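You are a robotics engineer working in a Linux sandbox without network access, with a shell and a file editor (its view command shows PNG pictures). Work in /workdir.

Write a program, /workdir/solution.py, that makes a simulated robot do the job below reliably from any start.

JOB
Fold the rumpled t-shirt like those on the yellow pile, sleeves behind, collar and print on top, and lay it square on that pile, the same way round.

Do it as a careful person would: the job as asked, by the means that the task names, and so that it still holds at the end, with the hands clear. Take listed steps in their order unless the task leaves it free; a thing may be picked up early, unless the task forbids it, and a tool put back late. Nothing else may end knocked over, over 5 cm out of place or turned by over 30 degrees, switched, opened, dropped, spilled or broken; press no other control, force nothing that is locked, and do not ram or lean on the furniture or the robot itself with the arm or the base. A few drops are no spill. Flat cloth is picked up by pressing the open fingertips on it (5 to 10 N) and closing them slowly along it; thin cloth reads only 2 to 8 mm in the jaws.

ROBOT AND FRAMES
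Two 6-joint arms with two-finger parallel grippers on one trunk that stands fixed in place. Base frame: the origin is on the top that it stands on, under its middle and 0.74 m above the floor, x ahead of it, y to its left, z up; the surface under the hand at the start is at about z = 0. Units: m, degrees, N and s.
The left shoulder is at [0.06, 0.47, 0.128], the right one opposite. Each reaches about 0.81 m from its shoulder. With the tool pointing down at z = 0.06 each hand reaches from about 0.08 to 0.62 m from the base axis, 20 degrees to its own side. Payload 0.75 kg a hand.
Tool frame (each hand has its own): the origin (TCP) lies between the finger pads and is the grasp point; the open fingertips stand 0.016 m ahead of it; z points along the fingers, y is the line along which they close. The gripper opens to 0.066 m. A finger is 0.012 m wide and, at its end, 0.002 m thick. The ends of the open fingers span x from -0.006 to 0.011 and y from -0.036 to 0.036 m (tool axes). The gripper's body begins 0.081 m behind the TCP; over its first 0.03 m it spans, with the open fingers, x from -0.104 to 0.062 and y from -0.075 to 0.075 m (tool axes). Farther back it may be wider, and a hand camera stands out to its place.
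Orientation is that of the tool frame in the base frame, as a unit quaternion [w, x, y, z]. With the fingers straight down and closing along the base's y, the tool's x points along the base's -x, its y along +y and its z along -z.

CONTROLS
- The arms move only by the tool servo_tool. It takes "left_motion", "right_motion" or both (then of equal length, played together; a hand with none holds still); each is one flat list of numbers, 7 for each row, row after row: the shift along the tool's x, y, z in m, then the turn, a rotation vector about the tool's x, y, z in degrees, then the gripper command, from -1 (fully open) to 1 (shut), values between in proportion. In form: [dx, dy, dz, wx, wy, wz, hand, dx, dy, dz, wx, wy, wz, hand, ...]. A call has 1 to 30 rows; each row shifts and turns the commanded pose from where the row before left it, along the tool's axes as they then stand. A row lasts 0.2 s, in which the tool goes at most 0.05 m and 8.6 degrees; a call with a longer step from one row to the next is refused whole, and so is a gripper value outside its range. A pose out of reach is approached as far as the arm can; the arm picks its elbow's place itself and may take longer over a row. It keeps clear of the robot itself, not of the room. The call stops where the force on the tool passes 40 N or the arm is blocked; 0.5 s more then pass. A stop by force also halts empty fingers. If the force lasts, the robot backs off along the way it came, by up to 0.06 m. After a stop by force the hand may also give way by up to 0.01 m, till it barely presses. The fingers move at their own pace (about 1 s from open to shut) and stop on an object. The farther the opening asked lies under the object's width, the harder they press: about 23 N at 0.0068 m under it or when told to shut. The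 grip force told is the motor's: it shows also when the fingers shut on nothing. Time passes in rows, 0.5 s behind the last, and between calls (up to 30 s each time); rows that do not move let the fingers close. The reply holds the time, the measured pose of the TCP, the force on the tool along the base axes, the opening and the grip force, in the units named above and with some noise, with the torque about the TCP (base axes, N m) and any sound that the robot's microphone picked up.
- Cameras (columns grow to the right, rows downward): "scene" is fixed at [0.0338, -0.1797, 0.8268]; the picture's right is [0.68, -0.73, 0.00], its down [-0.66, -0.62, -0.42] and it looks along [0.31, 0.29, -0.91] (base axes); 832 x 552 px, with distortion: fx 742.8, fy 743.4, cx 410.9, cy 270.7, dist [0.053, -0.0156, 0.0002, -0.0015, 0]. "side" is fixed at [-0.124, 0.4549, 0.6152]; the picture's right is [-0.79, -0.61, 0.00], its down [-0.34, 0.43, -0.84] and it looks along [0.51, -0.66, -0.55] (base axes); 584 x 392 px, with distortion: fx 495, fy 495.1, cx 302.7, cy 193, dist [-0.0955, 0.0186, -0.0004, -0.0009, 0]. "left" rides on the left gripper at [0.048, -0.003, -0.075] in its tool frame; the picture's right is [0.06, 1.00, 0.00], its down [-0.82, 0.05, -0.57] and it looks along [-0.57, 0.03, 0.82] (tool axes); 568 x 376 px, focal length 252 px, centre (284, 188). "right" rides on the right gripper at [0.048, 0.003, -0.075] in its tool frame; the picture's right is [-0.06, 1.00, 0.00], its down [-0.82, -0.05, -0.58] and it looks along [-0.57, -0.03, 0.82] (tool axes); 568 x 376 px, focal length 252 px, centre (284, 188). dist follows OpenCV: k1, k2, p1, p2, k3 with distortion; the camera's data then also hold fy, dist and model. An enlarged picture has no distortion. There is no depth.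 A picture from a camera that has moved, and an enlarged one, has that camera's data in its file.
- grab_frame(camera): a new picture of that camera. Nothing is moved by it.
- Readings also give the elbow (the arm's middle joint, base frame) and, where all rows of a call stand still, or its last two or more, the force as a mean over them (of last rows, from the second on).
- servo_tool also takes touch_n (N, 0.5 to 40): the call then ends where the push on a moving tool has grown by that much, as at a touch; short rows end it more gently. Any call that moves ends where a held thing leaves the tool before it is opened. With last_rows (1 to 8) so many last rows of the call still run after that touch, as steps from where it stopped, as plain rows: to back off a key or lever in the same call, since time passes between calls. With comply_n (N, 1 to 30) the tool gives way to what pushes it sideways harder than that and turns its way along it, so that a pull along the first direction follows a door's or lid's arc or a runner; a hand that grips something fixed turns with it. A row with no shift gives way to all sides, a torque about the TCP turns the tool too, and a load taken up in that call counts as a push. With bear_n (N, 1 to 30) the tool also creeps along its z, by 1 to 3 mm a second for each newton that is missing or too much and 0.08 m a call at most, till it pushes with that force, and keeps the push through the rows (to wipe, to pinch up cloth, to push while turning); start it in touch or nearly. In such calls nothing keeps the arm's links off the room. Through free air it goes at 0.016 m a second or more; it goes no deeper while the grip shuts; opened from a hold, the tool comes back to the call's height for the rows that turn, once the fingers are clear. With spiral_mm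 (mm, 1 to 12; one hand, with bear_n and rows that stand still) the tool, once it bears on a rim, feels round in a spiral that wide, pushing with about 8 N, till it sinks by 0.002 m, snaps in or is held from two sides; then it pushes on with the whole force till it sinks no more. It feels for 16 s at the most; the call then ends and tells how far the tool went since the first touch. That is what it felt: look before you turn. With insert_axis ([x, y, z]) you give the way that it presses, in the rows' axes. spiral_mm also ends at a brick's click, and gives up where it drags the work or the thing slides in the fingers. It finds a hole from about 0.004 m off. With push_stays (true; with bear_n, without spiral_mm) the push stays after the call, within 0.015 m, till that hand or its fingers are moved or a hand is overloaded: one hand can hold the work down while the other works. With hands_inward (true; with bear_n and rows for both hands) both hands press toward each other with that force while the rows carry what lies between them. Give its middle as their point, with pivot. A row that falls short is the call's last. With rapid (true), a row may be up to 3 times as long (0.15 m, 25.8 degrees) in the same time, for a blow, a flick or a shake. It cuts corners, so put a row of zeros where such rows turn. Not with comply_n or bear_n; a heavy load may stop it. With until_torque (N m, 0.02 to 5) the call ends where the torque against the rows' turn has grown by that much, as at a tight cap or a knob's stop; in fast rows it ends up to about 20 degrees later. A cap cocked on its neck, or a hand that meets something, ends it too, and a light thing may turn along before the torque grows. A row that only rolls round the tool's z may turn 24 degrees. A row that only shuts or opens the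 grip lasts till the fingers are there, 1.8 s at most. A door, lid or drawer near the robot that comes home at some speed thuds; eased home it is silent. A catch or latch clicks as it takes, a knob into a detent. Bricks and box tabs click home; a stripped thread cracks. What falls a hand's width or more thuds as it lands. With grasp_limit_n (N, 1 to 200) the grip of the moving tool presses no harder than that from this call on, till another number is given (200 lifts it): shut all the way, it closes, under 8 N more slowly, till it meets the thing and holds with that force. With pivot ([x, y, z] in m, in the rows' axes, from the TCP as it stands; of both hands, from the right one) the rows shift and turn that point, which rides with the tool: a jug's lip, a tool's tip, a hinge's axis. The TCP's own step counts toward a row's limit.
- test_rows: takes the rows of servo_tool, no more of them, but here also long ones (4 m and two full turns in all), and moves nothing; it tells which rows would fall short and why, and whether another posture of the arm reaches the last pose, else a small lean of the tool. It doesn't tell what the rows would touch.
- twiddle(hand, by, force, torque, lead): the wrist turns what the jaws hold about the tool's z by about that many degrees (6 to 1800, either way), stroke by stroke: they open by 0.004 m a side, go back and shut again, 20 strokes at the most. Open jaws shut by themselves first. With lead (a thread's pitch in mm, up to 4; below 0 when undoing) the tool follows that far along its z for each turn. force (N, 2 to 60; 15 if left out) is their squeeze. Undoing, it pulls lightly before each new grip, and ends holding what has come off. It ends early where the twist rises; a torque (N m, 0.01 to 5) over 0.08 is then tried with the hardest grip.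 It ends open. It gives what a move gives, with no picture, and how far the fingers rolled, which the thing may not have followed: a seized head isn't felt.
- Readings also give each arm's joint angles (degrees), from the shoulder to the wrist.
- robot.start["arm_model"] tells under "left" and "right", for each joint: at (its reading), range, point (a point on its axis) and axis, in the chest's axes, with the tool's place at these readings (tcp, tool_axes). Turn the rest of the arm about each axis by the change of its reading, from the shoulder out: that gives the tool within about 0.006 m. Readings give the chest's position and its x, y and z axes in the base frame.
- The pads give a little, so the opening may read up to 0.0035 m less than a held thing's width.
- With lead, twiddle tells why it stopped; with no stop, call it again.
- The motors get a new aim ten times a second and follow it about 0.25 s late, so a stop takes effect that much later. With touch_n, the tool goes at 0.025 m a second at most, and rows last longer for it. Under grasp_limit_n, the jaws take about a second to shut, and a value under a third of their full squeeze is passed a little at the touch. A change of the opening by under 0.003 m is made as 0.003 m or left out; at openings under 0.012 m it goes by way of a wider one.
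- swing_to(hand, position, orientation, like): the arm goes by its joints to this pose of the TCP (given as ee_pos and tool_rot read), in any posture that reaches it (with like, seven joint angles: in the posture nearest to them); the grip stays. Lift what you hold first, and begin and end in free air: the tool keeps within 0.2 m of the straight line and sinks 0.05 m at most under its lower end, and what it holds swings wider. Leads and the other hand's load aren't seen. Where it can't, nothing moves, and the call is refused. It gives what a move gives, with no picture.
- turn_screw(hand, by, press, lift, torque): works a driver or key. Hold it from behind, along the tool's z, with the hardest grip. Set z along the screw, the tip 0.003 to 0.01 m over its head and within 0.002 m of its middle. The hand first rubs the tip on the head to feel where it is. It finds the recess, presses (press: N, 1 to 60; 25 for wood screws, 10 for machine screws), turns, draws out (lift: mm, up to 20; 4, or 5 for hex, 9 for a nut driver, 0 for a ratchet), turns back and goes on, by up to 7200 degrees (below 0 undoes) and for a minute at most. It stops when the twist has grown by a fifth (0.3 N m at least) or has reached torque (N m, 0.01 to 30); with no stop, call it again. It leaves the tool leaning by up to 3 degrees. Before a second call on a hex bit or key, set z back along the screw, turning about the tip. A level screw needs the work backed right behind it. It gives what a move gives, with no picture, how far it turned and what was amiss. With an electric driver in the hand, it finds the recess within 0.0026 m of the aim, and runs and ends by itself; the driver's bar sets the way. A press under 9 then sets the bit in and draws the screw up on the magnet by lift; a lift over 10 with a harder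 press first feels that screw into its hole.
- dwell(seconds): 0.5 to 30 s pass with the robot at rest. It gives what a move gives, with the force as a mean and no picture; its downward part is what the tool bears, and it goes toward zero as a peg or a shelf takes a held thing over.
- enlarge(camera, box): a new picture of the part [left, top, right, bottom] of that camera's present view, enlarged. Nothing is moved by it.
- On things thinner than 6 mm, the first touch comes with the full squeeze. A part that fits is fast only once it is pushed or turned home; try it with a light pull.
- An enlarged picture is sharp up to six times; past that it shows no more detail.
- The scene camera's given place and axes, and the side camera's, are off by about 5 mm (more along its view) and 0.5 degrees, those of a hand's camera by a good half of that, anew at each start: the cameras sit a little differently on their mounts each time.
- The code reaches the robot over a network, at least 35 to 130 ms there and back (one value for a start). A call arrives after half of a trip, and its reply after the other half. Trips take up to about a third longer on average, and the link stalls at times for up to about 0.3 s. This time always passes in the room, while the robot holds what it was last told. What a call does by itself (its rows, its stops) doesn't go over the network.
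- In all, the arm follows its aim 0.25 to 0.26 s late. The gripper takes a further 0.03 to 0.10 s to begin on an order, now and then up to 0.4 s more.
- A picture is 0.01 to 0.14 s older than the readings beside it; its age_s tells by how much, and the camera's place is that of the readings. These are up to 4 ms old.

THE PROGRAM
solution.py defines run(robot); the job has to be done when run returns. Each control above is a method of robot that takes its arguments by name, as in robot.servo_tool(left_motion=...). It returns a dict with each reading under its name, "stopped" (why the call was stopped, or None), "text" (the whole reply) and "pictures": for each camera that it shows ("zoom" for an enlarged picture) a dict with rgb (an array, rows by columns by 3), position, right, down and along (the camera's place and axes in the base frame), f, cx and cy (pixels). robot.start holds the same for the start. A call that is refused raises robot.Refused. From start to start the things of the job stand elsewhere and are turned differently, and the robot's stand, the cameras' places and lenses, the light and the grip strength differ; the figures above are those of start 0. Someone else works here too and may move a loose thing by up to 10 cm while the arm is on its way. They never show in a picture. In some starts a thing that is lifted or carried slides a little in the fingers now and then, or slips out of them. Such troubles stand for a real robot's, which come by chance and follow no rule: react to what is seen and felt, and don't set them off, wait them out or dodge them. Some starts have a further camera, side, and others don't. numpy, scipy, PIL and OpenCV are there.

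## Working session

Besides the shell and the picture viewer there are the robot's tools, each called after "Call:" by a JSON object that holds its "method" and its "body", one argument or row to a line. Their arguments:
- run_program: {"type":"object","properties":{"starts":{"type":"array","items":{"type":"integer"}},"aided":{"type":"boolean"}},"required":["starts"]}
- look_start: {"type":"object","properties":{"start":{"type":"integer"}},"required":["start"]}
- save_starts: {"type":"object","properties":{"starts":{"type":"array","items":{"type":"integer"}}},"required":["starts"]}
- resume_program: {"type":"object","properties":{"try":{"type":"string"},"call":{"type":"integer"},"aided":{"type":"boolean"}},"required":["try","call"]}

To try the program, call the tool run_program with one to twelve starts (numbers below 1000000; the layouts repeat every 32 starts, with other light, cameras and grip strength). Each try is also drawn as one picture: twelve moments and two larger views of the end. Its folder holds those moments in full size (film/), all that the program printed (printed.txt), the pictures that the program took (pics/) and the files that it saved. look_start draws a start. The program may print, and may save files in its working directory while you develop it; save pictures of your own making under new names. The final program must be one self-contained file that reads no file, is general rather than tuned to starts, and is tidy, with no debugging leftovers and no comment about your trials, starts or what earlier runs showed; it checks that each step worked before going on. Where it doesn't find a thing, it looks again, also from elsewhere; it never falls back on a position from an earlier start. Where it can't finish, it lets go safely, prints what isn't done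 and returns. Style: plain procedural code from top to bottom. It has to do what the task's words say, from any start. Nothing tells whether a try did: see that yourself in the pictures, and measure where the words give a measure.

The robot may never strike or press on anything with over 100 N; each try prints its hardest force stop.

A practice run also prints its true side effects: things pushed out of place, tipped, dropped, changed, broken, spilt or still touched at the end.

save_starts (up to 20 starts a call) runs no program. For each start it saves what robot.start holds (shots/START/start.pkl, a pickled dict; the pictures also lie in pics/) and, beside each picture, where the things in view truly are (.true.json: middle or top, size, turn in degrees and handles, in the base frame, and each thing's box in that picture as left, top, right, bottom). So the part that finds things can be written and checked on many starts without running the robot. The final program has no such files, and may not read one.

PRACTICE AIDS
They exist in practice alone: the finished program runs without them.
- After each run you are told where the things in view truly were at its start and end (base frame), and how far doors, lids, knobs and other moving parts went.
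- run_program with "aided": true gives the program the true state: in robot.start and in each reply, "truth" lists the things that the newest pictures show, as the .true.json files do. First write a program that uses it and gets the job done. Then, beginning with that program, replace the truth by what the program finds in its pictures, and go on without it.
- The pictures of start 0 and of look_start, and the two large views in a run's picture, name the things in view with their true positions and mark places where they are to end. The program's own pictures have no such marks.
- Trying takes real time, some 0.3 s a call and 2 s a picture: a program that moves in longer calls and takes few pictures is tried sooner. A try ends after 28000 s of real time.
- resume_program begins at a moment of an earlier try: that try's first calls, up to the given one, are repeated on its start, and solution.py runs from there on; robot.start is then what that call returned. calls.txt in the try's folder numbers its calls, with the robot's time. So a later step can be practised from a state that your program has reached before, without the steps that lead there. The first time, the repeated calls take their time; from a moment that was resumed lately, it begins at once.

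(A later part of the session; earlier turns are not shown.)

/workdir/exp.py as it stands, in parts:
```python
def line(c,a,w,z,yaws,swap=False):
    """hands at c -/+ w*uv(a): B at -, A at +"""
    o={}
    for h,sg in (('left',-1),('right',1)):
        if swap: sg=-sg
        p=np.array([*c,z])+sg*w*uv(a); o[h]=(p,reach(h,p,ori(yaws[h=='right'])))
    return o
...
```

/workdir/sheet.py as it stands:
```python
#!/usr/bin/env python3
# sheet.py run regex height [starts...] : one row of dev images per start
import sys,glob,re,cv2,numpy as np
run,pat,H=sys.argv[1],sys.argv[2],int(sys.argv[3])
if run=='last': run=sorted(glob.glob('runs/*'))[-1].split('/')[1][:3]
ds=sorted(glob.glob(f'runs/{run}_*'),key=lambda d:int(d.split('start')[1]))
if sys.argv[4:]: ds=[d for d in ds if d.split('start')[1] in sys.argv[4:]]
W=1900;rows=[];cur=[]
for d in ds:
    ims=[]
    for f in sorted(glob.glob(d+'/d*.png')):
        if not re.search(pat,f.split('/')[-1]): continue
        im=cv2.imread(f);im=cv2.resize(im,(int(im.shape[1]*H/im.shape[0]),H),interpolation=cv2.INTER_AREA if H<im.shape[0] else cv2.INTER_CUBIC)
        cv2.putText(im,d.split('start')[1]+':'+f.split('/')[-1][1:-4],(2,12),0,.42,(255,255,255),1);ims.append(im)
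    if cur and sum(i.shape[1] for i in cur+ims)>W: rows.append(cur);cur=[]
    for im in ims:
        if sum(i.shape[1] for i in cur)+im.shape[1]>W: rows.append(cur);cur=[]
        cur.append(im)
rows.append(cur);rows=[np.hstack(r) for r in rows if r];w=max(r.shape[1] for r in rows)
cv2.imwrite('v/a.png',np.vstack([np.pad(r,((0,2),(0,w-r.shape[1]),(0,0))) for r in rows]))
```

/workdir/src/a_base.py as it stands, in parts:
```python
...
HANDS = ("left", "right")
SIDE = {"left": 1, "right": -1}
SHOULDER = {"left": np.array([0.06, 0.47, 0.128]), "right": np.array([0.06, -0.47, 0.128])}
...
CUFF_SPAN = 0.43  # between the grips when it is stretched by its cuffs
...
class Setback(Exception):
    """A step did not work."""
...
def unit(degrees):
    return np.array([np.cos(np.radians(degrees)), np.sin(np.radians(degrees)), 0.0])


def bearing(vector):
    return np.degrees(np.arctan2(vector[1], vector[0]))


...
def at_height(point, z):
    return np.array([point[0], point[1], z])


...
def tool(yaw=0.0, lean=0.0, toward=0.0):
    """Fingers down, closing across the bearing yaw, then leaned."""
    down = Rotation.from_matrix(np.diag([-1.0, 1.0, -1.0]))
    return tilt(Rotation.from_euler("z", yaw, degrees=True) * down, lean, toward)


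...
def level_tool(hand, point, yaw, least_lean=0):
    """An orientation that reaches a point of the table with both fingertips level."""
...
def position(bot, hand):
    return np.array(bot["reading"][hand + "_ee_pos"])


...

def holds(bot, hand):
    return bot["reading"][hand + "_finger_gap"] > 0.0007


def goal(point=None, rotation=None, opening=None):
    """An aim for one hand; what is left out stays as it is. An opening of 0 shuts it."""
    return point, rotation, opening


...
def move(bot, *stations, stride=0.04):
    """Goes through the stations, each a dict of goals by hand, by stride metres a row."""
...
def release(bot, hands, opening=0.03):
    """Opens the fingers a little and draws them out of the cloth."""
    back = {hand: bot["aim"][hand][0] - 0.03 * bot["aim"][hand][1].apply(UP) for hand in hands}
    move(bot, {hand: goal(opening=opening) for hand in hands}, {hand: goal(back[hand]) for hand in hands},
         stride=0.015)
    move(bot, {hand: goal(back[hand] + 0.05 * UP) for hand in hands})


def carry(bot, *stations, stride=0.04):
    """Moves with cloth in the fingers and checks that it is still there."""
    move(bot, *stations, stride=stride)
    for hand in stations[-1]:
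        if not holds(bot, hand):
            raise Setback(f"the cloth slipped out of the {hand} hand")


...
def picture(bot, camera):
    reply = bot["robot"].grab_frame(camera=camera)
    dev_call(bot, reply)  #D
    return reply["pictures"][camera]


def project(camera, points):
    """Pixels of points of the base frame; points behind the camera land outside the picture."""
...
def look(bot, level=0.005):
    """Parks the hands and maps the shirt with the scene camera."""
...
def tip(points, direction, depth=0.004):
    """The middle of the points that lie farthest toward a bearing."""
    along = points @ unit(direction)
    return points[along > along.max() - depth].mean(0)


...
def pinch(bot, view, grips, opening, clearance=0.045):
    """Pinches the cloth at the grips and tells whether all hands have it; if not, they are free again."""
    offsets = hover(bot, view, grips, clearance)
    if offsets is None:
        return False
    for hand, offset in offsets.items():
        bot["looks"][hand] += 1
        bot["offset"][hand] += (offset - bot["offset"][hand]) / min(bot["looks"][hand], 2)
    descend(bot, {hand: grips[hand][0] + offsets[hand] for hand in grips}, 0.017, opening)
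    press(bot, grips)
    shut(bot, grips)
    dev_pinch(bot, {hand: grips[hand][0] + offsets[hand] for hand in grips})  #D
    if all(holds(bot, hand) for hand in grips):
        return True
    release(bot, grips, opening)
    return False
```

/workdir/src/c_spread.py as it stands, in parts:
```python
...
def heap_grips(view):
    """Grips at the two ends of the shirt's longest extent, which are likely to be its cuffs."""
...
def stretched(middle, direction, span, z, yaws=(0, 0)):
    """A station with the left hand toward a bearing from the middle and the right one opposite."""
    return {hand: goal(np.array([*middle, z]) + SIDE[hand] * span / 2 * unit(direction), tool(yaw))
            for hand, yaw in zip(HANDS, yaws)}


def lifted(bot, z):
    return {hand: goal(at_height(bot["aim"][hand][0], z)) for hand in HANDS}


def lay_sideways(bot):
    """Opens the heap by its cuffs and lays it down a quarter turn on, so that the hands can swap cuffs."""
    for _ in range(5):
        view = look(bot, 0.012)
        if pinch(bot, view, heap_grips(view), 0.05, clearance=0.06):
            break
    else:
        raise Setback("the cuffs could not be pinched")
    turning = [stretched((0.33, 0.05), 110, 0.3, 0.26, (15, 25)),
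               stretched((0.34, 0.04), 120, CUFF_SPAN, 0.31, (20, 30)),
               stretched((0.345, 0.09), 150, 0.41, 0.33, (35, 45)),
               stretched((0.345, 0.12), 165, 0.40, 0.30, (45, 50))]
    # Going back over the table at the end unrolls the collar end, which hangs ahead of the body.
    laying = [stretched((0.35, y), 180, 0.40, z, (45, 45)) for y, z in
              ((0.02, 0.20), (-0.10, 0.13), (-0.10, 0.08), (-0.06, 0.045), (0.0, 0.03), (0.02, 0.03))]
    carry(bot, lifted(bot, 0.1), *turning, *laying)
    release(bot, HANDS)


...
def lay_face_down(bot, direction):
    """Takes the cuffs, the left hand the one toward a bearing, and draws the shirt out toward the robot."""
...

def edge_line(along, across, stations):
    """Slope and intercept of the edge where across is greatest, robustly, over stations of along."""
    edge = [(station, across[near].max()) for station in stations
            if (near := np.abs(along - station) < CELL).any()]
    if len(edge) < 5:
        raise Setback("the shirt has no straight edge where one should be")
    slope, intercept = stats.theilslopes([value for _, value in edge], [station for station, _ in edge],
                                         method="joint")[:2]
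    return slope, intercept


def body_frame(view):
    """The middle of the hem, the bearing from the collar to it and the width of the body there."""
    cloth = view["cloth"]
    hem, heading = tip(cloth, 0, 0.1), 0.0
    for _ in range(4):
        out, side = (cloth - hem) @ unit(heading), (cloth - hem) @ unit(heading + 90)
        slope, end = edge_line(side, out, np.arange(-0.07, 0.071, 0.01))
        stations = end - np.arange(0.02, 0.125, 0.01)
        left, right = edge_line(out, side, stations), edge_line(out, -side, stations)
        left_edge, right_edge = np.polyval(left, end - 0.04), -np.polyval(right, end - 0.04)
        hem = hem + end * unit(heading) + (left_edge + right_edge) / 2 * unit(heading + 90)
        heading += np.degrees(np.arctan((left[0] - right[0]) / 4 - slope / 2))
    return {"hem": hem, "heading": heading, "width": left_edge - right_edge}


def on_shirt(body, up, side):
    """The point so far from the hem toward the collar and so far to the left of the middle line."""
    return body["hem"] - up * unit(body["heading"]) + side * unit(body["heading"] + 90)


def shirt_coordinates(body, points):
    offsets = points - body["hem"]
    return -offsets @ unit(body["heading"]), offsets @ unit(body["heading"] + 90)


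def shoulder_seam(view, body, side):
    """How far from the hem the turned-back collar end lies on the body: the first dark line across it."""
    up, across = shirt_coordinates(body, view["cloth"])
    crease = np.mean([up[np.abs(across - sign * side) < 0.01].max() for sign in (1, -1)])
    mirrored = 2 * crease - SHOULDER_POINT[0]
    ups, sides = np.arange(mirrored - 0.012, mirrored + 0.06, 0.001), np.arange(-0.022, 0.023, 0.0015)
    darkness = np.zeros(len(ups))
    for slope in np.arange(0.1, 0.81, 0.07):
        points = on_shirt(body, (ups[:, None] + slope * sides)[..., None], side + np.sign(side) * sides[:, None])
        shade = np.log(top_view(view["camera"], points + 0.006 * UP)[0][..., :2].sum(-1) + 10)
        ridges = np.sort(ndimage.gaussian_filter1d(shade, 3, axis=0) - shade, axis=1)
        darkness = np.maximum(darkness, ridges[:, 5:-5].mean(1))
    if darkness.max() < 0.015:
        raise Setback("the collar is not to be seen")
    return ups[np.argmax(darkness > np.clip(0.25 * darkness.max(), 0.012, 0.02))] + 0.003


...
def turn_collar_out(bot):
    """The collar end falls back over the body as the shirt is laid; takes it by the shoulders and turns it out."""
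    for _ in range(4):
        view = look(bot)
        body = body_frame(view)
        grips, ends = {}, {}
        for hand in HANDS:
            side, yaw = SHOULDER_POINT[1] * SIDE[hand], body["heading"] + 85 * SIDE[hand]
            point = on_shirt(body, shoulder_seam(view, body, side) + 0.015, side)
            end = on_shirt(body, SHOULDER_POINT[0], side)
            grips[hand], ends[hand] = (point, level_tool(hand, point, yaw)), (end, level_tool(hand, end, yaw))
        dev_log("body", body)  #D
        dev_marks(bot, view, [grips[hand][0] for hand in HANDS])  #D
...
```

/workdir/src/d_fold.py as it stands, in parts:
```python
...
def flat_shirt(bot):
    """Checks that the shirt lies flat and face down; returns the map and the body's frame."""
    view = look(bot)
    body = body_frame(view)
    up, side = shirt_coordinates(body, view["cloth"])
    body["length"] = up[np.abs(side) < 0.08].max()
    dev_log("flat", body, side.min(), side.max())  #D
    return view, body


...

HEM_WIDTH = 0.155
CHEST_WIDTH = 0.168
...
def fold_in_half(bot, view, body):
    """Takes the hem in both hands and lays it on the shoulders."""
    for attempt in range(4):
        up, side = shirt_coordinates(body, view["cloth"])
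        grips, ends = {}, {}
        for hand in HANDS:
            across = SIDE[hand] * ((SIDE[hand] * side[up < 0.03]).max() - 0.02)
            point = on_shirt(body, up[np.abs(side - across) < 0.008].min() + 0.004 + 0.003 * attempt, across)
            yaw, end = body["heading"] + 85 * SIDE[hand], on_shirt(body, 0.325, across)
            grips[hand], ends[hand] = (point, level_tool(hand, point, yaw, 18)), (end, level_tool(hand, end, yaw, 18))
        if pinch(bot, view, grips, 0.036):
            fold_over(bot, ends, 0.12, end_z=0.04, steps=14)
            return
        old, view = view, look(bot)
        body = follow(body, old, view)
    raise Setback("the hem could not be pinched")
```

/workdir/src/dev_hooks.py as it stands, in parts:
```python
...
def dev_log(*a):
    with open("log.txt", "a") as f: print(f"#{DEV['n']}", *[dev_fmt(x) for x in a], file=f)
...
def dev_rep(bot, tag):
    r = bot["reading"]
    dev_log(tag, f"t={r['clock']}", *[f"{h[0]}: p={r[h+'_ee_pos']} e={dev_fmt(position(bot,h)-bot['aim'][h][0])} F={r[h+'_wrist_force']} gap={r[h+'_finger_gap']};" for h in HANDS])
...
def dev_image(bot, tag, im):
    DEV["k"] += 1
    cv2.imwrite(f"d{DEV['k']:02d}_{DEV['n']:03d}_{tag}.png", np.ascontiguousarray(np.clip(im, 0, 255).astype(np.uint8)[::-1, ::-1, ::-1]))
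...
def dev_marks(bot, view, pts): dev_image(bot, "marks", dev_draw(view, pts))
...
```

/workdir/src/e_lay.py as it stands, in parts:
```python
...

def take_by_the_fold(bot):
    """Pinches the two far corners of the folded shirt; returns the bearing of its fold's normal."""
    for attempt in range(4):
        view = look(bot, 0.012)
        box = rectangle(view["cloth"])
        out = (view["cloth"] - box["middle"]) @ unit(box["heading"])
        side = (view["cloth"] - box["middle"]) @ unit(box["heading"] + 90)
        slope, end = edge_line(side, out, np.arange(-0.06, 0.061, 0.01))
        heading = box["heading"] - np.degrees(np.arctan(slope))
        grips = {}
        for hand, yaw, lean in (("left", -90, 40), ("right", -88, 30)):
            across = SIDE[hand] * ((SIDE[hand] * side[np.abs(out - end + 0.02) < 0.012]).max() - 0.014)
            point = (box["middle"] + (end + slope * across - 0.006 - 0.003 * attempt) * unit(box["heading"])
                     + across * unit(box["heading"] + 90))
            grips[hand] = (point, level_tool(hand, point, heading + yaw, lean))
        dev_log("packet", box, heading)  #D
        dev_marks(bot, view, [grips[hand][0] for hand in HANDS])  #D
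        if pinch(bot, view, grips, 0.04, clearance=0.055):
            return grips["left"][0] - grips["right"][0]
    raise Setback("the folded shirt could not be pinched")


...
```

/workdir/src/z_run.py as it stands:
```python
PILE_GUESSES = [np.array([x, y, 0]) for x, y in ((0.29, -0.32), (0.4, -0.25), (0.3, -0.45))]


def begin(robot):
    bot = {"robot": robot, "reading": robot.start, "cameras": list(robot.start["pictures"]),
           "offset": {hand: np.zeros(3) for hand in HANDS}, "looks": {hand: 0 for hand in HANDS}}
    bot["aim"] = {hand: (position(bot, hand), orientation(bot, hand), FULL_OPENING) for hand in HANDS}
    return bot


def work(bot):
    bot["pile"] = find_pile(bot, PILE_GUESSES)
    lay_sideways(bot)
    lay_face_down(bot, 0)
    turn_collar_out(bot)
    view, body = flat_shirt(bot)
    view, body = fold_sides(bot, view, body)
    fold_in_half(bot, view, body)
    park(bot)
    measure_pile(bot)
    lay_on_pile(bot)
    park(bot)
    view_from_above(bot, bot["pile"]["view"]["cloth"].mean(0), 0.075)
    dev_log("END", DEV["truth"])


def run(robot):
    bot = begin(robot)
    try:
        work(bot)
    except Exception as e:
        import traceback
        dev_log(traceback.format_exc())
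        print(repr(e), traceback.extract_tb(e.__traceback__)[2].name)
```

View /workdir/v/a.png

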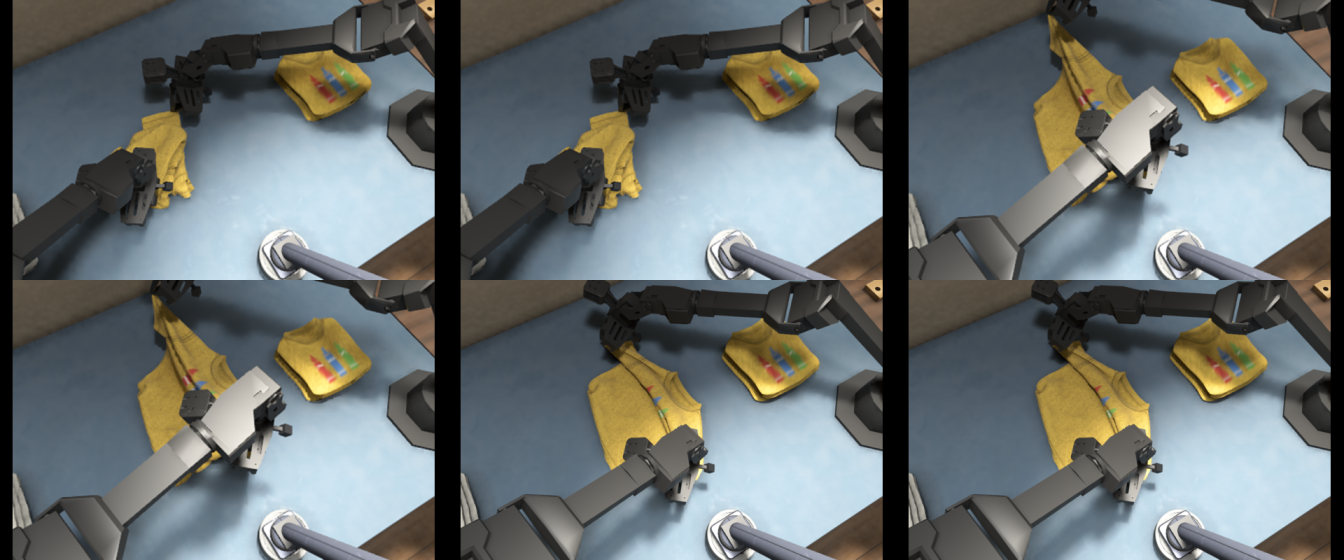

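```bash
cd /workdir && cp -r src src_v2 && python3 - <<'E'
import pickle
d=pickle.load(open('shots/0/start.pkl','rb'))
m=d['arm_model']['right']
print(m.keys() if hasattr(m,'keys') else type(m))
print([(j['range']) for j in m['joints']] if 'joints' in m else m)
s=open('src/c_spread.py').read()
head=s[:s.index('def lay_sideways')]
frame=s[s.index('def edge_line'):s.index('def shoulder_seam')]
frame=frame.replace("def body_frame(view):","def body_frame(view, heading):").replace('''    hem, heading = tip(cloth, 0, 0.1), 0.0
''','''    hem = tip(cloth, heading, 0.1)
''')
new=head+frame+'''def stretch(bot, middle, direction, z, yaws):
    """Draws the hands apart to the span of the cuffs, or less if the cloth holds them back; returns the span."""
    for span in np.linspace(CUFF_SPAN - 0.12, CUFF_SPAN, 4):
        move(bot, stretched(middle, direction, span, z, yaws))
        if sum(SIDE[hand] * (bot["aim"][hand][0] - position(bot, hand)) @ unit(direction) for hand in HANDS) > 0.019:
            return span - 0.04
    return span - 0.02


def lay_by_cuffs(bot, view, body):
    """Opens the shirt by its cuffs and lays it down a quarter turn on, with its hem to the left."""
    if not pinch(bot, view, heap_grips(view), 0.05, clearance=0.06):
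        return False
    move(bot, lifted(bot, 0.1), stretched((0.33, 0.05), 110, 0.28, 0.26, (15, 25)))
    span = stretch(bot, (0.34, 0.04), 120, 0.33, (20, 30))
    end = max(-0.15, bot["pile"]["middle"][1] + 0.15)
    move(bot, stretched((0.345, 0.10), 150, span, 0.35, (35, 45)),
         *[stretched((0.35, y), direction, span, z, (45, 45)) for y, z, direction in
           ((0.14, 0.35, 163), (0.14, 0.315, 163), (0.02, 0.245, 165), (end + 0.03, 0.14, 168), (end, 0.04, 170))])
    release(bot, HANDS)
    return True


def hem_corner(view, body, sign, inset):
    """The grip on the side edge of the body just above the hem, on the left (1) or right (-1) of the middle line."""
    up, side = shirt_coordinates(body, view["cloth"])
    corner = np.argmax(sign * side - 1.5 * up)
    edge = (sign * side)[np.abs(up - up[corner] - 0.012) < 0.004].max()
    return on_shirt(body, up[corner] + 0.012, sign * (edge - inset))


def lay_by_hem(bot, view, body):
    """Hangs the shirt by the corners of its hem and draws it out away from the robot."""
    sideways = body["heading"] > 45
    yaw = body["heading"] - 180 * sideways
    grips = {}
    for hand in HANDS:
        point = hem_corner(view, body, SIDE[hand] * (-1 if sideways else 1), 0.003)
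        grips[hand] = (point, level_tool(hand, point, yaw))
    dev_marks(bot, view, [grips[hand][0] for hand in HANDS])  #D
    if not pinch(bot, view, grips, 0.028):
        return False
    lane = max(0.03, bot["pile"]["middle"][1] + 0.37)
    span = HEM_SPAN + (bot["offset"]["left"] - bot["offset"]["right"])[1]
    if sideways:
        rising = [stretched((0.35, 0.08), 10, HEM_SPAN, 0.30, (-80, -80)), stretched((0.33, 0.05), 35, span, 0.42, (-55, -55))]
    else:
        rising = [stretched((0.38, lane), 90, span, 0.30)]
    move(bot, lifted(bot, 0.12), *rising, stretched((0.2, lane), 90, span, 0.42))
    move(bot, *[stretched((x, lane), 90, span, z) for x, z in
                ((0.15, 0.42), (0.17, 0.39), (0.23, 0.33), (0.33, 0.22), (0.45, 0.10), (0.51, 0.04), (0.52, 0.03))], stride=0.03)
    dev_rep(bot, "laid")  #D
    release(bot, HANDS, 0.022)
    return True


HEM_SPAN = 0.275
'''
open('src/c_spread.py','w').write(new)

s=open('src/a_base.py').read()
s=s.replace('''def holds(bot, hand):
    return bot["reading"][hand + "_finger_gap"] > 0.0007''','''def holds(bot, hand, thickness=0.0002):
    return bot["reading"][hand + "_finger_gap"] > thickness''')
s=s.replace("if all(holds(bot, hand) for hand in grips):","if all(holds(bot, hand, 0.001) for hand in grips):")
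open('src/a_base.py','w').write(s)

s=open('src/d_fold.py').read()
s=s.replace("body = body_frame(view)","body = body_frame(view, 0)")
s=s.replace('''    up, side = shirt_coordinates(body, view["cloth"])
    corner = np.argmax(SIDE[hand] * side - 1.5 * up)
    grip_up, grip_side = up[corner] + 0.014, SIDE[hand] * side[corner] - 0.002 - 0.003 * attempt
    point = on_shirt(body, grip_up, SIDE[hand] * grip_side)
''','''    point = hem_corner(view, body, SIDE[hand], 0.002 + 0.003 * attempt)
''')
s=s.replace("HEM_WIDTH = 0.155","HEM_WIDTH = 0.162").replace("on_shirt(body, 0.325, across)","on_shirt(body, 0.335, across)")
open('src/d_fold.py','w').write(s)

s=open('src/e_lay.py').read()
s=s[:s.index('def take_by_the_fold')]+'''def take_by_the_shoulders(bot, body):
    """Pinches all layers at the two near corners of the folded shirt; returns the grips and the fold's place."""
    for attempt in range(4):
        view = look(bot, 0.008)
        up, side = shirt_coordinates(body, view["cloth"])
        grips = {}
        for hand, yaw, lean in (("left", -90, 30), ("right", -88, 20)):
            across = SIDE[hand] * ((SIDE[hand] * side[np.abs(up - 0.315) < 0.01]).max() - 0.016)
            point = on_shirt(body, up[np.abs(side - across) < 0.004].max() - 0.016 - 0.003 * attempt, across)
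            grips[hand] = (point, level_tool(hand, point, body["heading"] + yaw, lean))
        dev_log("packet", [shirt_coordinates(body, grips[hand][0]) for hand in HANDS], up.min(), up.max(), side.min(), side.max())  #D
        dev_marks(bot, view, [grips[hand][0] for hand in HANDS])  #D
        if pinch(bot, view, grips, 0.05, clearance=0.055):
            middle = np.array([up.min() + up.max(), side.min() + side.max()]) / 2
            return {hand: shirt_coordinates(body, grips[hand][0]) - middle for hand in HANDS}, np.ptp(up)
    raise Setback("the folded shirt could not be pinched")


def lay_on_pile(bot, body):
    """Lifts the folded shirt by its collar end and draws it onto the pile from the near side, print up."""
    grips, length = take_by_the_shoulders(bot, body)
    pile = bot["pile"]
    apart = {hand: bot["offset"][hand] - bot["offset"]["right"] for hand in HANDS}
    starts = {hand: bot["aim"][hand][0] for hand in HANDS}
    carry(bot, *[{hand: goal(at_height(starts[hand], z) + out * unit(body["heading"])) for hand in HANDS}
                 for out, z in ((0.005, 0.07), (0.04, 0.14), (0.09, 0.20), (0.10, 0.27))], stride=0.025)
    dev_shot(bot, "hung")  #D
    hang = length / 2 + np.mean([grips[hand][0] for hand in HANDS])
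    stations = []
    for back, height, lean in ((1.08, 1.25, 0), (1.08, 1.12, 0), (0.85, 0.95, 5), (0.55, 0.72, 15), (0.25, 0.42, 25), (0, 0.17, 30)):
        station = {}
        for hand, (along, across) in grips.items():
            point = (at_height(pile["middle"], pile["top"] + height * hang) + apart[hand]
                     + (along - back * hang) * unit(pile["heading"]) + across * unit(pile["heading"] + 90))
            while np.linalg.norm(point - SHOULDER[hand]) > 0.793:
                point[1] += 0.001
            station[hand] = point
        outward = bearing(station["left"] - SHOULDER["left"])
        dev_log("station", station)  #D
        stations.append({"left": goal(station["left"], tool(pile["heading"] - 90, 45, outward)),
                         "right": goal(station["right"], tool(pile["heading"] - 88, lean, pile["heading"] + 180))})
    carry(bot, stations[0], stride=0.025)
    dev_rep(bot, "over")  #D
    dev_shot(bot, "over")  #D
    move(bot, *stations[1:], stride=0.015)
    dev_rep(bot, "laid")  #D
    dev_shot(bot, "laid")  #D
    release(bot, HANDS)


'''
open('src/e_lay.py','w').write(s)

s=open('src/z_run.py').read()
s=s.replace('''    lay_sideways(bot)
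    lay_face_down(bot, 0)
    turn_collar_out(bot)
''','''    for _ in range(4):
        if lay_by_cuffs(bot, look(bot, 0.012), None):
            break
    for _ in range(4):
        view = look(bot)
        if lay_by_hem(bot, view, body_frame(view, 80)):
            break
''').replace("lay_on_pile(bot)","lay_on_pile(bot, body)")
open('src/z_run.py','w').write(s)
open('src/dev_hooks.py','a').write('''
def dev_shot(bot, tag):
    cam = picture(bot, "side" if "side" in bot["cameras"] and tag != "hung" else "scene")
    p = project(cam, (position(bot, "left") + position(bot, "right")) / 2 - [0.03, 0, 0.05]).astype(int)
    r = 170 if cam["rgb"].shape[1] > 700 else 110
    im = np.pad(cam["rgb"], ((400, 400), (400, 400), (0, 0)))[p[1] + 400 - r:p[1] + 400 + r, p[0] + 400 - r:p[0] + 400 + r]
    if im.size: dev_image(bot, tag, im[::-1, ::-1])
''')
E
./mk.sh
```

```text
dict_keys(['at', 'range', 'point', 'axis', 'slides', 'tcp', 'tool_axes'])
{'at': [52.91, 23.98, 0.0, 51.57, 0.02, 105.28, 52.85], 'range': [[-175.0, 175.0], [-104.0, 70.0], [0.0, 0.0], [2.0, 178.0], [-175.0, 175.0], [-105.0, 126.0], [-175.0, 175.0]], 'point': [[0.06, -0.47, -0.048], [0.06, -0.47, 0.0], [0.06, -0.47, 0.0], [0.1663, -0.3293, 0.2499], [0.2832, -0.1749, 0.2998], [0.3416, -0.0976, 0.3248], [0.3406, -0.0988, 0.2201]], 'axis': [[0.0, 0.0, 1.0], [-0.7977, 0.6031, 0.0], [0.0, 0.0, 0.0], [-0.7977, 0.6031, 0.0], [0.584, 0.7724, 0.2495], [-0.7977, 0.603, 0.0004], [-0.0091, -0.0114, -0.9999]], 'slides': [False, False, False, False, False, False, False], 'tcp': [0.3398, -0.0999, 0.1251], 'tool_axes': [[-1.0, -0.0003, 0.0083], [-0.0004, 0.9999, -0.0114], [-0.0083, -0.0114, -0.9999]]}
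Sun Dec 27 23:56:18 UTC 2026
```

Call:
{"method": "run_program", "body": {
  "starts": [1,3,7,14,22,30,9,13],
  "aided": true
}}

```text
start 1: the program ran to its end; ended at 236 s after 169 calls; force stops 0; side effects: none; picture: runs/033_start1/film.png
truly, at the start (base frame, m): yellow t-shirt middle [0.313, 0.096, 0.023], its own corners (two of the hem, then the upper outer ends) [[0.404, 0.09, 0.002], [0.353, 0.166, 0.015], [0.285, 0.197, 0.011], [0.318, -0.011, 0.001]], the middle of its top edge [0.22, 0.159, 0.015], 24% lying open; folded yellow t-shirt middle [0.303, -0.315, 0.051], turned -90.0 degrees; folded yellow t-shirt middle [0.303, -0.321, 0.03], turned -89.0 degrees; folded white t-shirt middle [0.323, 0.507, 0.071], turned -91.0 degrees; folded yellow t-shirt middle [0.308, -0.316, 0.01], turned -91.0 degrees; folded white t-shirt middle [0.324, 0.504, 0.05], turned -90.0 degrees; folded white t-shirt middle [0.322, 0.499, 0.03], turned -89.0 degrees; folded white t-shirt middle [0.328, 0.505, 0.01], turned -91.0 degrees
truly, at the end (base frame, m): yellow t-shirt middle [0.288, -0.352, 0.075], its own corners (two of the hem, then the upper outer ends) [[0.371, -0.223, 0.064], [0.177, -0.303, 0.03], [0.377, -0.44, 0.006], [0.35, -0.397, 0.097]], the middle of its top edge [0.232, -0.397, 0.063], 29% lying open; folded white t-shirt middle [0.323, 0.507, 0.071], turned -91.0 degrees; folded white t-shirt middle [0.324, 0.504, 0.05], turned -90.0 degrees; folded white t-shirt middle [0.322, 0.499, 0.03], turned -89.0 degrees; folded white t-shirt middle [0.328, 0.505, 0.01], turned -91.0 degrees; folded yellow t-shirt middle [0.299, -0.323, 0.051], turned -91.0 degrees; folded yellow t-shirt middle [0.302, -0.322,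 0.03], turned -89.0 degrees; folded yellow t-shirt middle [0.308, -0.316, 0.01], turned -91.0 degrees

start 3: the program ran to its end; ended at 211 s after 147 calls; force stops 0; side effects: none; picture: runs/033_start3/film.png
truly, at the start (base frame, m): yellow t-shirt middle [0.351, 0.094, 0.023], its own corners (two of the hem, then the upper outer ends) [[0.442, 0.082, 0.002], [0.396, 0.161, 0.015], [0.329, 0.196, 0.011], [0.35, -0.014, 0.001]], the middle of its top edge [0.262, 0.162, 0.015], 24% lying open; folded yellow t-shirt middle [0.303, -0.315, 0.051], turned -90.0 degrees; folded yellow t-shirt middle [0.303, -0.321, 0.03], turned -89.0 degrees; folded yellow t-shirt middle [0.308, -0.316, 0.01], turned -91.0 degrees; folded white t-shirt middle [0.323, 0.507, 0.071], turned -91.0 degrees; folded white t-shirt middle [0.324, 0.504, 0.05], turned -90.0 degrees; folded white t-shirt middle [0.322, 0.499, 0.03], turned -89.0 degrees; folded white t-shirt middle [0.328, 0.505, 0.01], turned -91.0 degrees
truly, at the end (base frame, m): yellow t-shirt middle [0.314, -0.31, 0.077], its own corners (two of the hem, then the upper outer ends) [[0.404, -0.316, 0.053], [0.358, -0.339, 0.072], [0.309, -0.27, 0.074], [0.287, -0.338, 0.087]], the middle of its top edge [0.381, -0.318, 0.076], 25% lying open; folded white t-shirt middle [0.323, 0.507, 0.071], turned -91.0 degrees; folded white t-shirt middle [0.324, 0.504, 0.05], turned -90.0 degrees; folded white t-shirt middle [0.322, 0.499, 0.03], turned -89.0 degrees; folded white t-shirt middle [0.328, 0.505, 0.01], turned -91.0 degrees; folded yellow t-shirt middle [0.297, -0.319, 0.051], turned -86.0 degrees; folded yellow t-shirt middle [0.299, -0.322, 0.03], turned -86.0 degrees; folded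 yellow t-shirt middle [0.305, -0.317, 0.01], turned -89.0 degrees

start 7: the program ran to its end; ended at 183 s after 119 calls; force stops 0; side effects: none; picture: runs/033_start7/film.png
truly, at the start (base frame, m): yellow t-shirt middle [0.313, 0.035, 0.023], its own corners (two of the hem, then the upper outer ends) [[0.403, 0.046, 0.002], [0.339, 0.111, 0.015], [0.266, 0.128, 0.011], [0.338, -0.07, 0.001]], the middle of its top edge [0.21, 0.079, 0.015], 24% lying open; folded white t-shirt middle [0.273, 0.507, 0.071], turned -91.0 degrees; folded yellow t-shirt middle [0.253, -0.315, 0.051], turned -90.0 degrees; folded white t-shirt middle [0.274, 0.504, 0.05], turned -90.0 degrees; folded yellow t-shirt middle [0.253, -0.321, 0.03], turned -89.0 degrees; folded white t-shirt middle [0.272, 0.499, 0.03], turned -89.0 degrees; folded yellow t-shirt middle [0.258, -0.316, 0.01], turned -91.0 degrees; caddy cross wall middle [0.405, -0.713, 0.037], turned 0.0 degrees; folded white t-shirt middle [0.278, 0.505, 0.01], turned -91.0 degrees; caddy cross wall middle [0.405, -0.751, 0.037], turned 0.0 degrees; marker plate middle [0.285, -0.74, 0.008], turned -90.0 degrees; cross wall holder middle [0.405, -0.77, 0.008], turned -90.0 degrees; pink memo block middle [0.195, -0.78, 0.039], turned -90.0 degrees
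truly, at the end (base frame, m): yellow t-shirt middle [0.246, -0.307, 0.081], its own corners (two of the hem, then the upper outer ends) [[0.351, -0.309, 0.066], [0.326, -0.322, 0.087], [0.223, -0.329, 0.083], [0.239, -0.32, 0.091]], the middle of its top edge [0.307, -0.302, 0.101], 25% lying open; folded white t-shirt middle [0.273, 0.507, 0.071], turned -91.0 degrees; folded white t-shirt middle [0.274, 0.504, 0.05], turned -90.0 degrees; folded white t-shirt middle [0.272, 0.499, 0.03], turned -89.0 degrees; folded white t-shirt middle [0.278, 0.505, 0.01], turned -91.0 degrees; folded yellow t-shirt middle [0.253, -0.315, 0.051], turned -90.0 degrees; folded yellow t-shirt middle [0.253, -0.321, 0.03], turned -89.0 degrees; folded yellow t-shirt middle [0.258, -0.316, 0.01], turned -91.0 degrees

start 14: the program ran to its end; ended at 62 s after 44 calls; force stops 0; side effects: gift tee is still touched; picture: runs/033_start14/film.png
truly, at the start (base frame, m): yellow t-shirt middle [0.321, 0.13, 0.023], its own corners (two of the hem, then the upper outer ends) [[0.412, 0.133, 0.002], [0.353, 0.204, 0.015], [0.282, 0.227, 0.011], [0.336, 0.024, 0.001]], the middle of its top edge [0.221, 0.183, 0.015], 24% lying open; folded white t-shirt middle [0.323, 0.507, 0.071], turned -91.0 degrees; folded white t-shirt middle [0.324, 0.504, 0.05], turned -90.0 degrees; folded white t-shirt middle [0.322, 0.499, 0.03], turned -89.0 degrees; folded white t-shirt middle [0.328, 0.505, 0.01], turned -91.0 degrees; folded yellow t-shirt middle [0.303, -0.315, 0.051], turned -90.0 degrees; folded yellow t-shirt middle [0.303, -0.321, 0.03], turned -89.0 degrees; folded yellow t-shirt middle [0.308, -0.316, 0.01], turned -91.0 degrees
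truly, at the end (base frame, m): yellow t-shirt middle [0.341, -0.11, 0.011], its own corners (two of the hem, then the upper outer ends) [[0.489, 0.048, 0.055], [0.224, 0.073, 0.011], [0.118, -0.178, 0.002], [0.537, -0.2, 0.01]], the middle of its top edge [0.319, -0.16, 0.002], 73% lying open; folded yellow t-shirt middle [0.303, -0.315, 0.051], turned -90.0 degrees; folded yellow t-shirt middle [0.308, -0.316, 0.01], turned -91.0 degrees; folded yellow t-shirt middle [0.303, -0.321, 0.03], turned -89.0 degrees
Setback('a move ended early (stopped in row 4 (right hand): the held thing left the tool; the commanded pose is now the measured one)') lay_by_hem

start 22: the program ran to its end; ended at 170 s after 116 calls; force stops 0; side effects: none; picture: runs/033_start22/film.png
truly, at the start (base frame, m): yellow t-shirt middle [0.291, 0.158, 0.023], its own corners (two of the hem, then the upper outer ends) [[0.364, 0.212, 0.002], [0.276, 0.238, 0.015], [0.204, 0.217, 0.011], [0.364, 0.079, 0.001]], the middle of its top edge [0.179, 0.146, 0.015], 24% lying open; caddy cross wall middle [0.405, -0.663, 0.037], turned 0.0 degrees; caddy cross wall middle [0.405, -0.701, 0.037], turned 0.0 degrees; folded yellow t-shirt middle [0.253, -0.265, 0.051], turned -90.0 degrees; folded yellow t-shirt middle [0.253, -0.271, 0.03], turned -89.0 degrees; folded yellow t-shirt middle [0.258, -0.266, 0.01], turned -91.0 degrees; marker plate middle [0.285, -0.69, 0.008], turned -90.0 degrees; cross wall holder middle [0.405, -0.72, 0.008], turned -90.0 degrees; folded white t-shirt middle [0.273, 0.557, 0.071], turned -91.0 degrees; folded white t-shirt middle [0.274, 0.554, 0.05], turned -90.0 degrees; folded white t-shirt middle [0.272, 0.549, 0.03], turned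 -89.0 degrees; folded white t-shirt middle [0.278, 0.555, 0.01], turned -91.0 degrees
truly, at the end (base frame, m): yellow t-shirt middle [0.377, 0.076, 0.009], its own corners (two of the hem, then the upper outer ends) [[0.507, 0.101, 0.022], [0.544, 0.046, 0.011], [0.293, 0.066, 0.023], [0.301, 0.073, 0.017]], the middle of its top edge [0.203, 0.066, 0.003], 51% lying open; folded white t-shirt middle [0.273, 0.557, 0.071], turned -91.0 degrees; folded white t-shirt middle [0.274, 0.554, 0.05], turned -90.0 degrees; folded yellow t-shirt middle [0.253, -0.265, 0.051], turned -90.0 degrees; folded white t-shirt middle [0.272, 0.549, 0.03], turned -89.0 degrees; folded yellow t-shirt middle [0.253, -0.271, 0.03], turned -89.0 degrees; folded white t-shirt middle [0.278, 0.555, 0.01], turned -91.0 degrees; folded yellow t-shirt middle [0.258, -0.266, 0.01], turned -91.0 degrees; caddy cross wall middle [0.405, -0.663, 0.037], turned 0.0 degrees; caddy cross wall middle [0.405, -0.701, 0.037], turned 0.0 degrees; marker plate middle [0.285, -0.69, 0.008], turned -90.0 degrees; cross wall holder middle [0.405, -0.72, 0.008], turned -90.0 degrees
Setback("the cloth lies out of the right hand's reach") fold_in_half

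start 30: the program ran to its end; ended at 245 s after 159 calls; force stops 0; side effects: none; picture: runs/033_start30/film.png
truly, at the start (base frame, m): yellow t-shirt middle [0.333, 0.052, 0.023], its own corners (two of the hem, then the upper outer ends) [[0.423, 0.056, 0.002], [0.365, 0.126, 0.015], [0.293, 0.149, 0.011], [0.349, -0.054, 0.001]], the middle of its top edge [0.233, 0.104, 0.015], 24% lying open; folded yellow t-shirt middle [0.303, -0.315, 0.051], turned -90.0 degrees; folded yellow t-shirt middle [0.303, -0.321, 0.03], turned -89.0 degrees; folded white t-shirt middle [0.323, 0.507, 0.071], turned -91.0 degrees; folded yellow t-shirt middle [0.308, -0.316, 0.01], turned -91.0 degrees; folded white t-shirt middle [0.324, 0.504, 0.05], turned -90.0 degrees; folded white t-shirt middle [0.322, 0.499, 0.03], turned -89.0 degrees; folded white t-shirt middle [0.328, 0.505, 0.01], turned -91.0 degrees
truly, at the end (base frame, m): yellow t-shirt middle [0.272, -0.287, 0.065], its own corners (two of the hem, then the upper outer ends) [[0.312, -0.275, 0.11], [0.334, -0.345, 0.087], [0.204, -0.285, 0.001], [0.172, -0.295, 0.009]], the middle of its top edge [0.287, -0.211, 0.001], 30% lying open; folded yellow t-shirt middle [0.303, -0.316, 0.051], turned -89.0 degrees; folded yellow t-shirt middle [0.302, -0.321, 0.03], turned -88.0 degrees; folded yellow t-shirt middle [0.308, -0.316, 0.01], turned -91.0 degrees; caddy cross wall middle [0.455, -0.713, 0.037], turned 0.0 degrees; marker plate middle [0.335, -0.74, 0.008], turned -90.0 degrees; caddy cross wall middle [0.455, -0.751, 0.037], turned 0.0 degrees; cross wall holder middle [0.455, -0.77, 0.008], turned -90.0 degrees; pink memo block middle [0.245, -0.78, 0.039], turned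 -90.0 degrees
Setback('a move ended early (out of reach)') lay_on_pile

start 9: the program ran to its end; ended at 194 s after 122 calls; force stops 0; side effects: none; picture: runs/033_start9/film.png
truly, at the start (base frame, m): yellow t-shirt middle [0.292, 0.055, 0.023], its own corners (two of the hem, then the upper outer ends) [[0.383, 0.062, 0.002], [0.322, 0.13, 0.015], [0.25, 0.151, 0.011], [0.312, -0.05, 0.001]], the middle of its top edge [0.191, 0.104, 0.015], 24% lying open; folded yellow t-shirt middle [0.303, -0.365, 0.051], turned -90.0 degrees; folded yellow t-shirt middle [0.303, -0.371, 0.03], turned -89.0 degrees; folded white t-shirt middle [0.323, 0.457, 0.071], turned -91.0 degrees; folded yellow t-shirt middle [0.308, -0.366, 0.01], turned -91.0 degrees; folded white t-shirt middle [0.324, 0.454, 0.05], turned -90.0 degrees; folded white t-shirt middle [0.322, 0.449, 0.03], turned -89.0 degrees; folded white t-shirt middle [0.328, 0.455, 0.01], turned -91.0 degrees
truly, at the end (base frame, m): yellow t-shirt middle [0.251, -0.327, 0.053], its own corners (two of the hem, then the upper outer ends) [[0.378, -0.311, 0.068], [0.327, -0.4, 0.089], [0.172, -0.318, 0.017], [0.19, -0.309, 0.007]], the middle of its top edge [0.156, -0.264, 0.002], 36% lying open; folded white t-shirt middle [0.323, 0.457, 0.071], turned -91.0 degrees; folded white t-shirt middle [0.324, 0.454, 0.05], turned -90.0 degrees; folded white t-shirt middle [0.322, 0.449, 0.03], turned -89.0 degrees; folded white t-shirt middle [0.328, 0.455, 0.01], turned -91.0 degrees; folded yellow t-shirt middle [0.303, -0.366, 0.051], turned -90.0 degrees; folded yellow t-shirt middle [0.303, -0.372, 0.03], turned -89.0 degrees; folded yellow t-shirt middle [0.308, -0.366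, 0.01], turned -91.0 degrees

start 13: the program ran to its end; ended at 230 s after 169 calls; force stops 0; side effects: none; picture: runs/033_start13/film.png
truly, at the start (base frame, m): yellow t-shirt middle [0.321, 0.117, 0.023], its own corners (two of the hem, then the upper outer ends) [[0.394, 0.172, 0.002], [0.306, 0.197, 0.015], [0.234, 0.175, 0.011], [0.394, 0.039, 0.001]], the middle of its top edge [0.209, 0.105, 0.015], 24% lying open; folded white t-shirt middle [0.323, 0.507, 0.071], turned -91.0 degrees; folded white t-shirt middle [0.323, 0.504, 0.05], turned -90.0 degrees; folded white t-shirt middle [0.322, 0.499, 0.03], turned -89.0 degrees; folded yellow t-shirt middle [0.303, -0.315, 0.051], turned -90.0 degrees; folded white t-shirt middle [0.327, 0.506, 0.01], turned -91.0 degrees; folded yellow t-shirt middle [0.303, -0.321, 0.03], turned -89.0 degrees; folded yellow t-shirt middle [0.308, -0.315, 0.01], turned -91.0 degrees
truly, at the end (base frame, m): yellow t-shirt middle [0.308, -0.299, 0.078], its own corners (two of the hem, then the upper outer ends) [[0.365, -0.291, 0.105], [0.371, -0.402, 0.077], [0.281, -0.316, 0.08], [0.296, -0.316, 0.081]], the middle of its top edge [0.297, -0.229, 0.084], 30% lying open; folded white t-shirt middle [0.323, 0.507, 0.071], turned -91.0 degrees; folded white t-shirt middle [0.323, 0.504, 0.05], turned -90.0 degrees; folded white t-shirt middle [0.322, 0.499, 0.03], turned -89.0 degrees; folded white t-shirt middle [0.327, 0.506, 0.01], turned -91.0 degrees; folded yellow t-shirt middle [0.303, -0.315, 0.051], turned -90.0 degrees; folded yellow t-shirt middle [0.303, -0.321, 0.03], turned -89.0 degrees; folded yellow t-shirt middle [0.308, -0.315, 0.01], turned -91.0 degrees
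```

```bash
cd /workdir && ./sheet.py last '(0[5-9]|[1-9].)_..._(look|hung|over|laid|above)' 135
```

```text
(no output)
```

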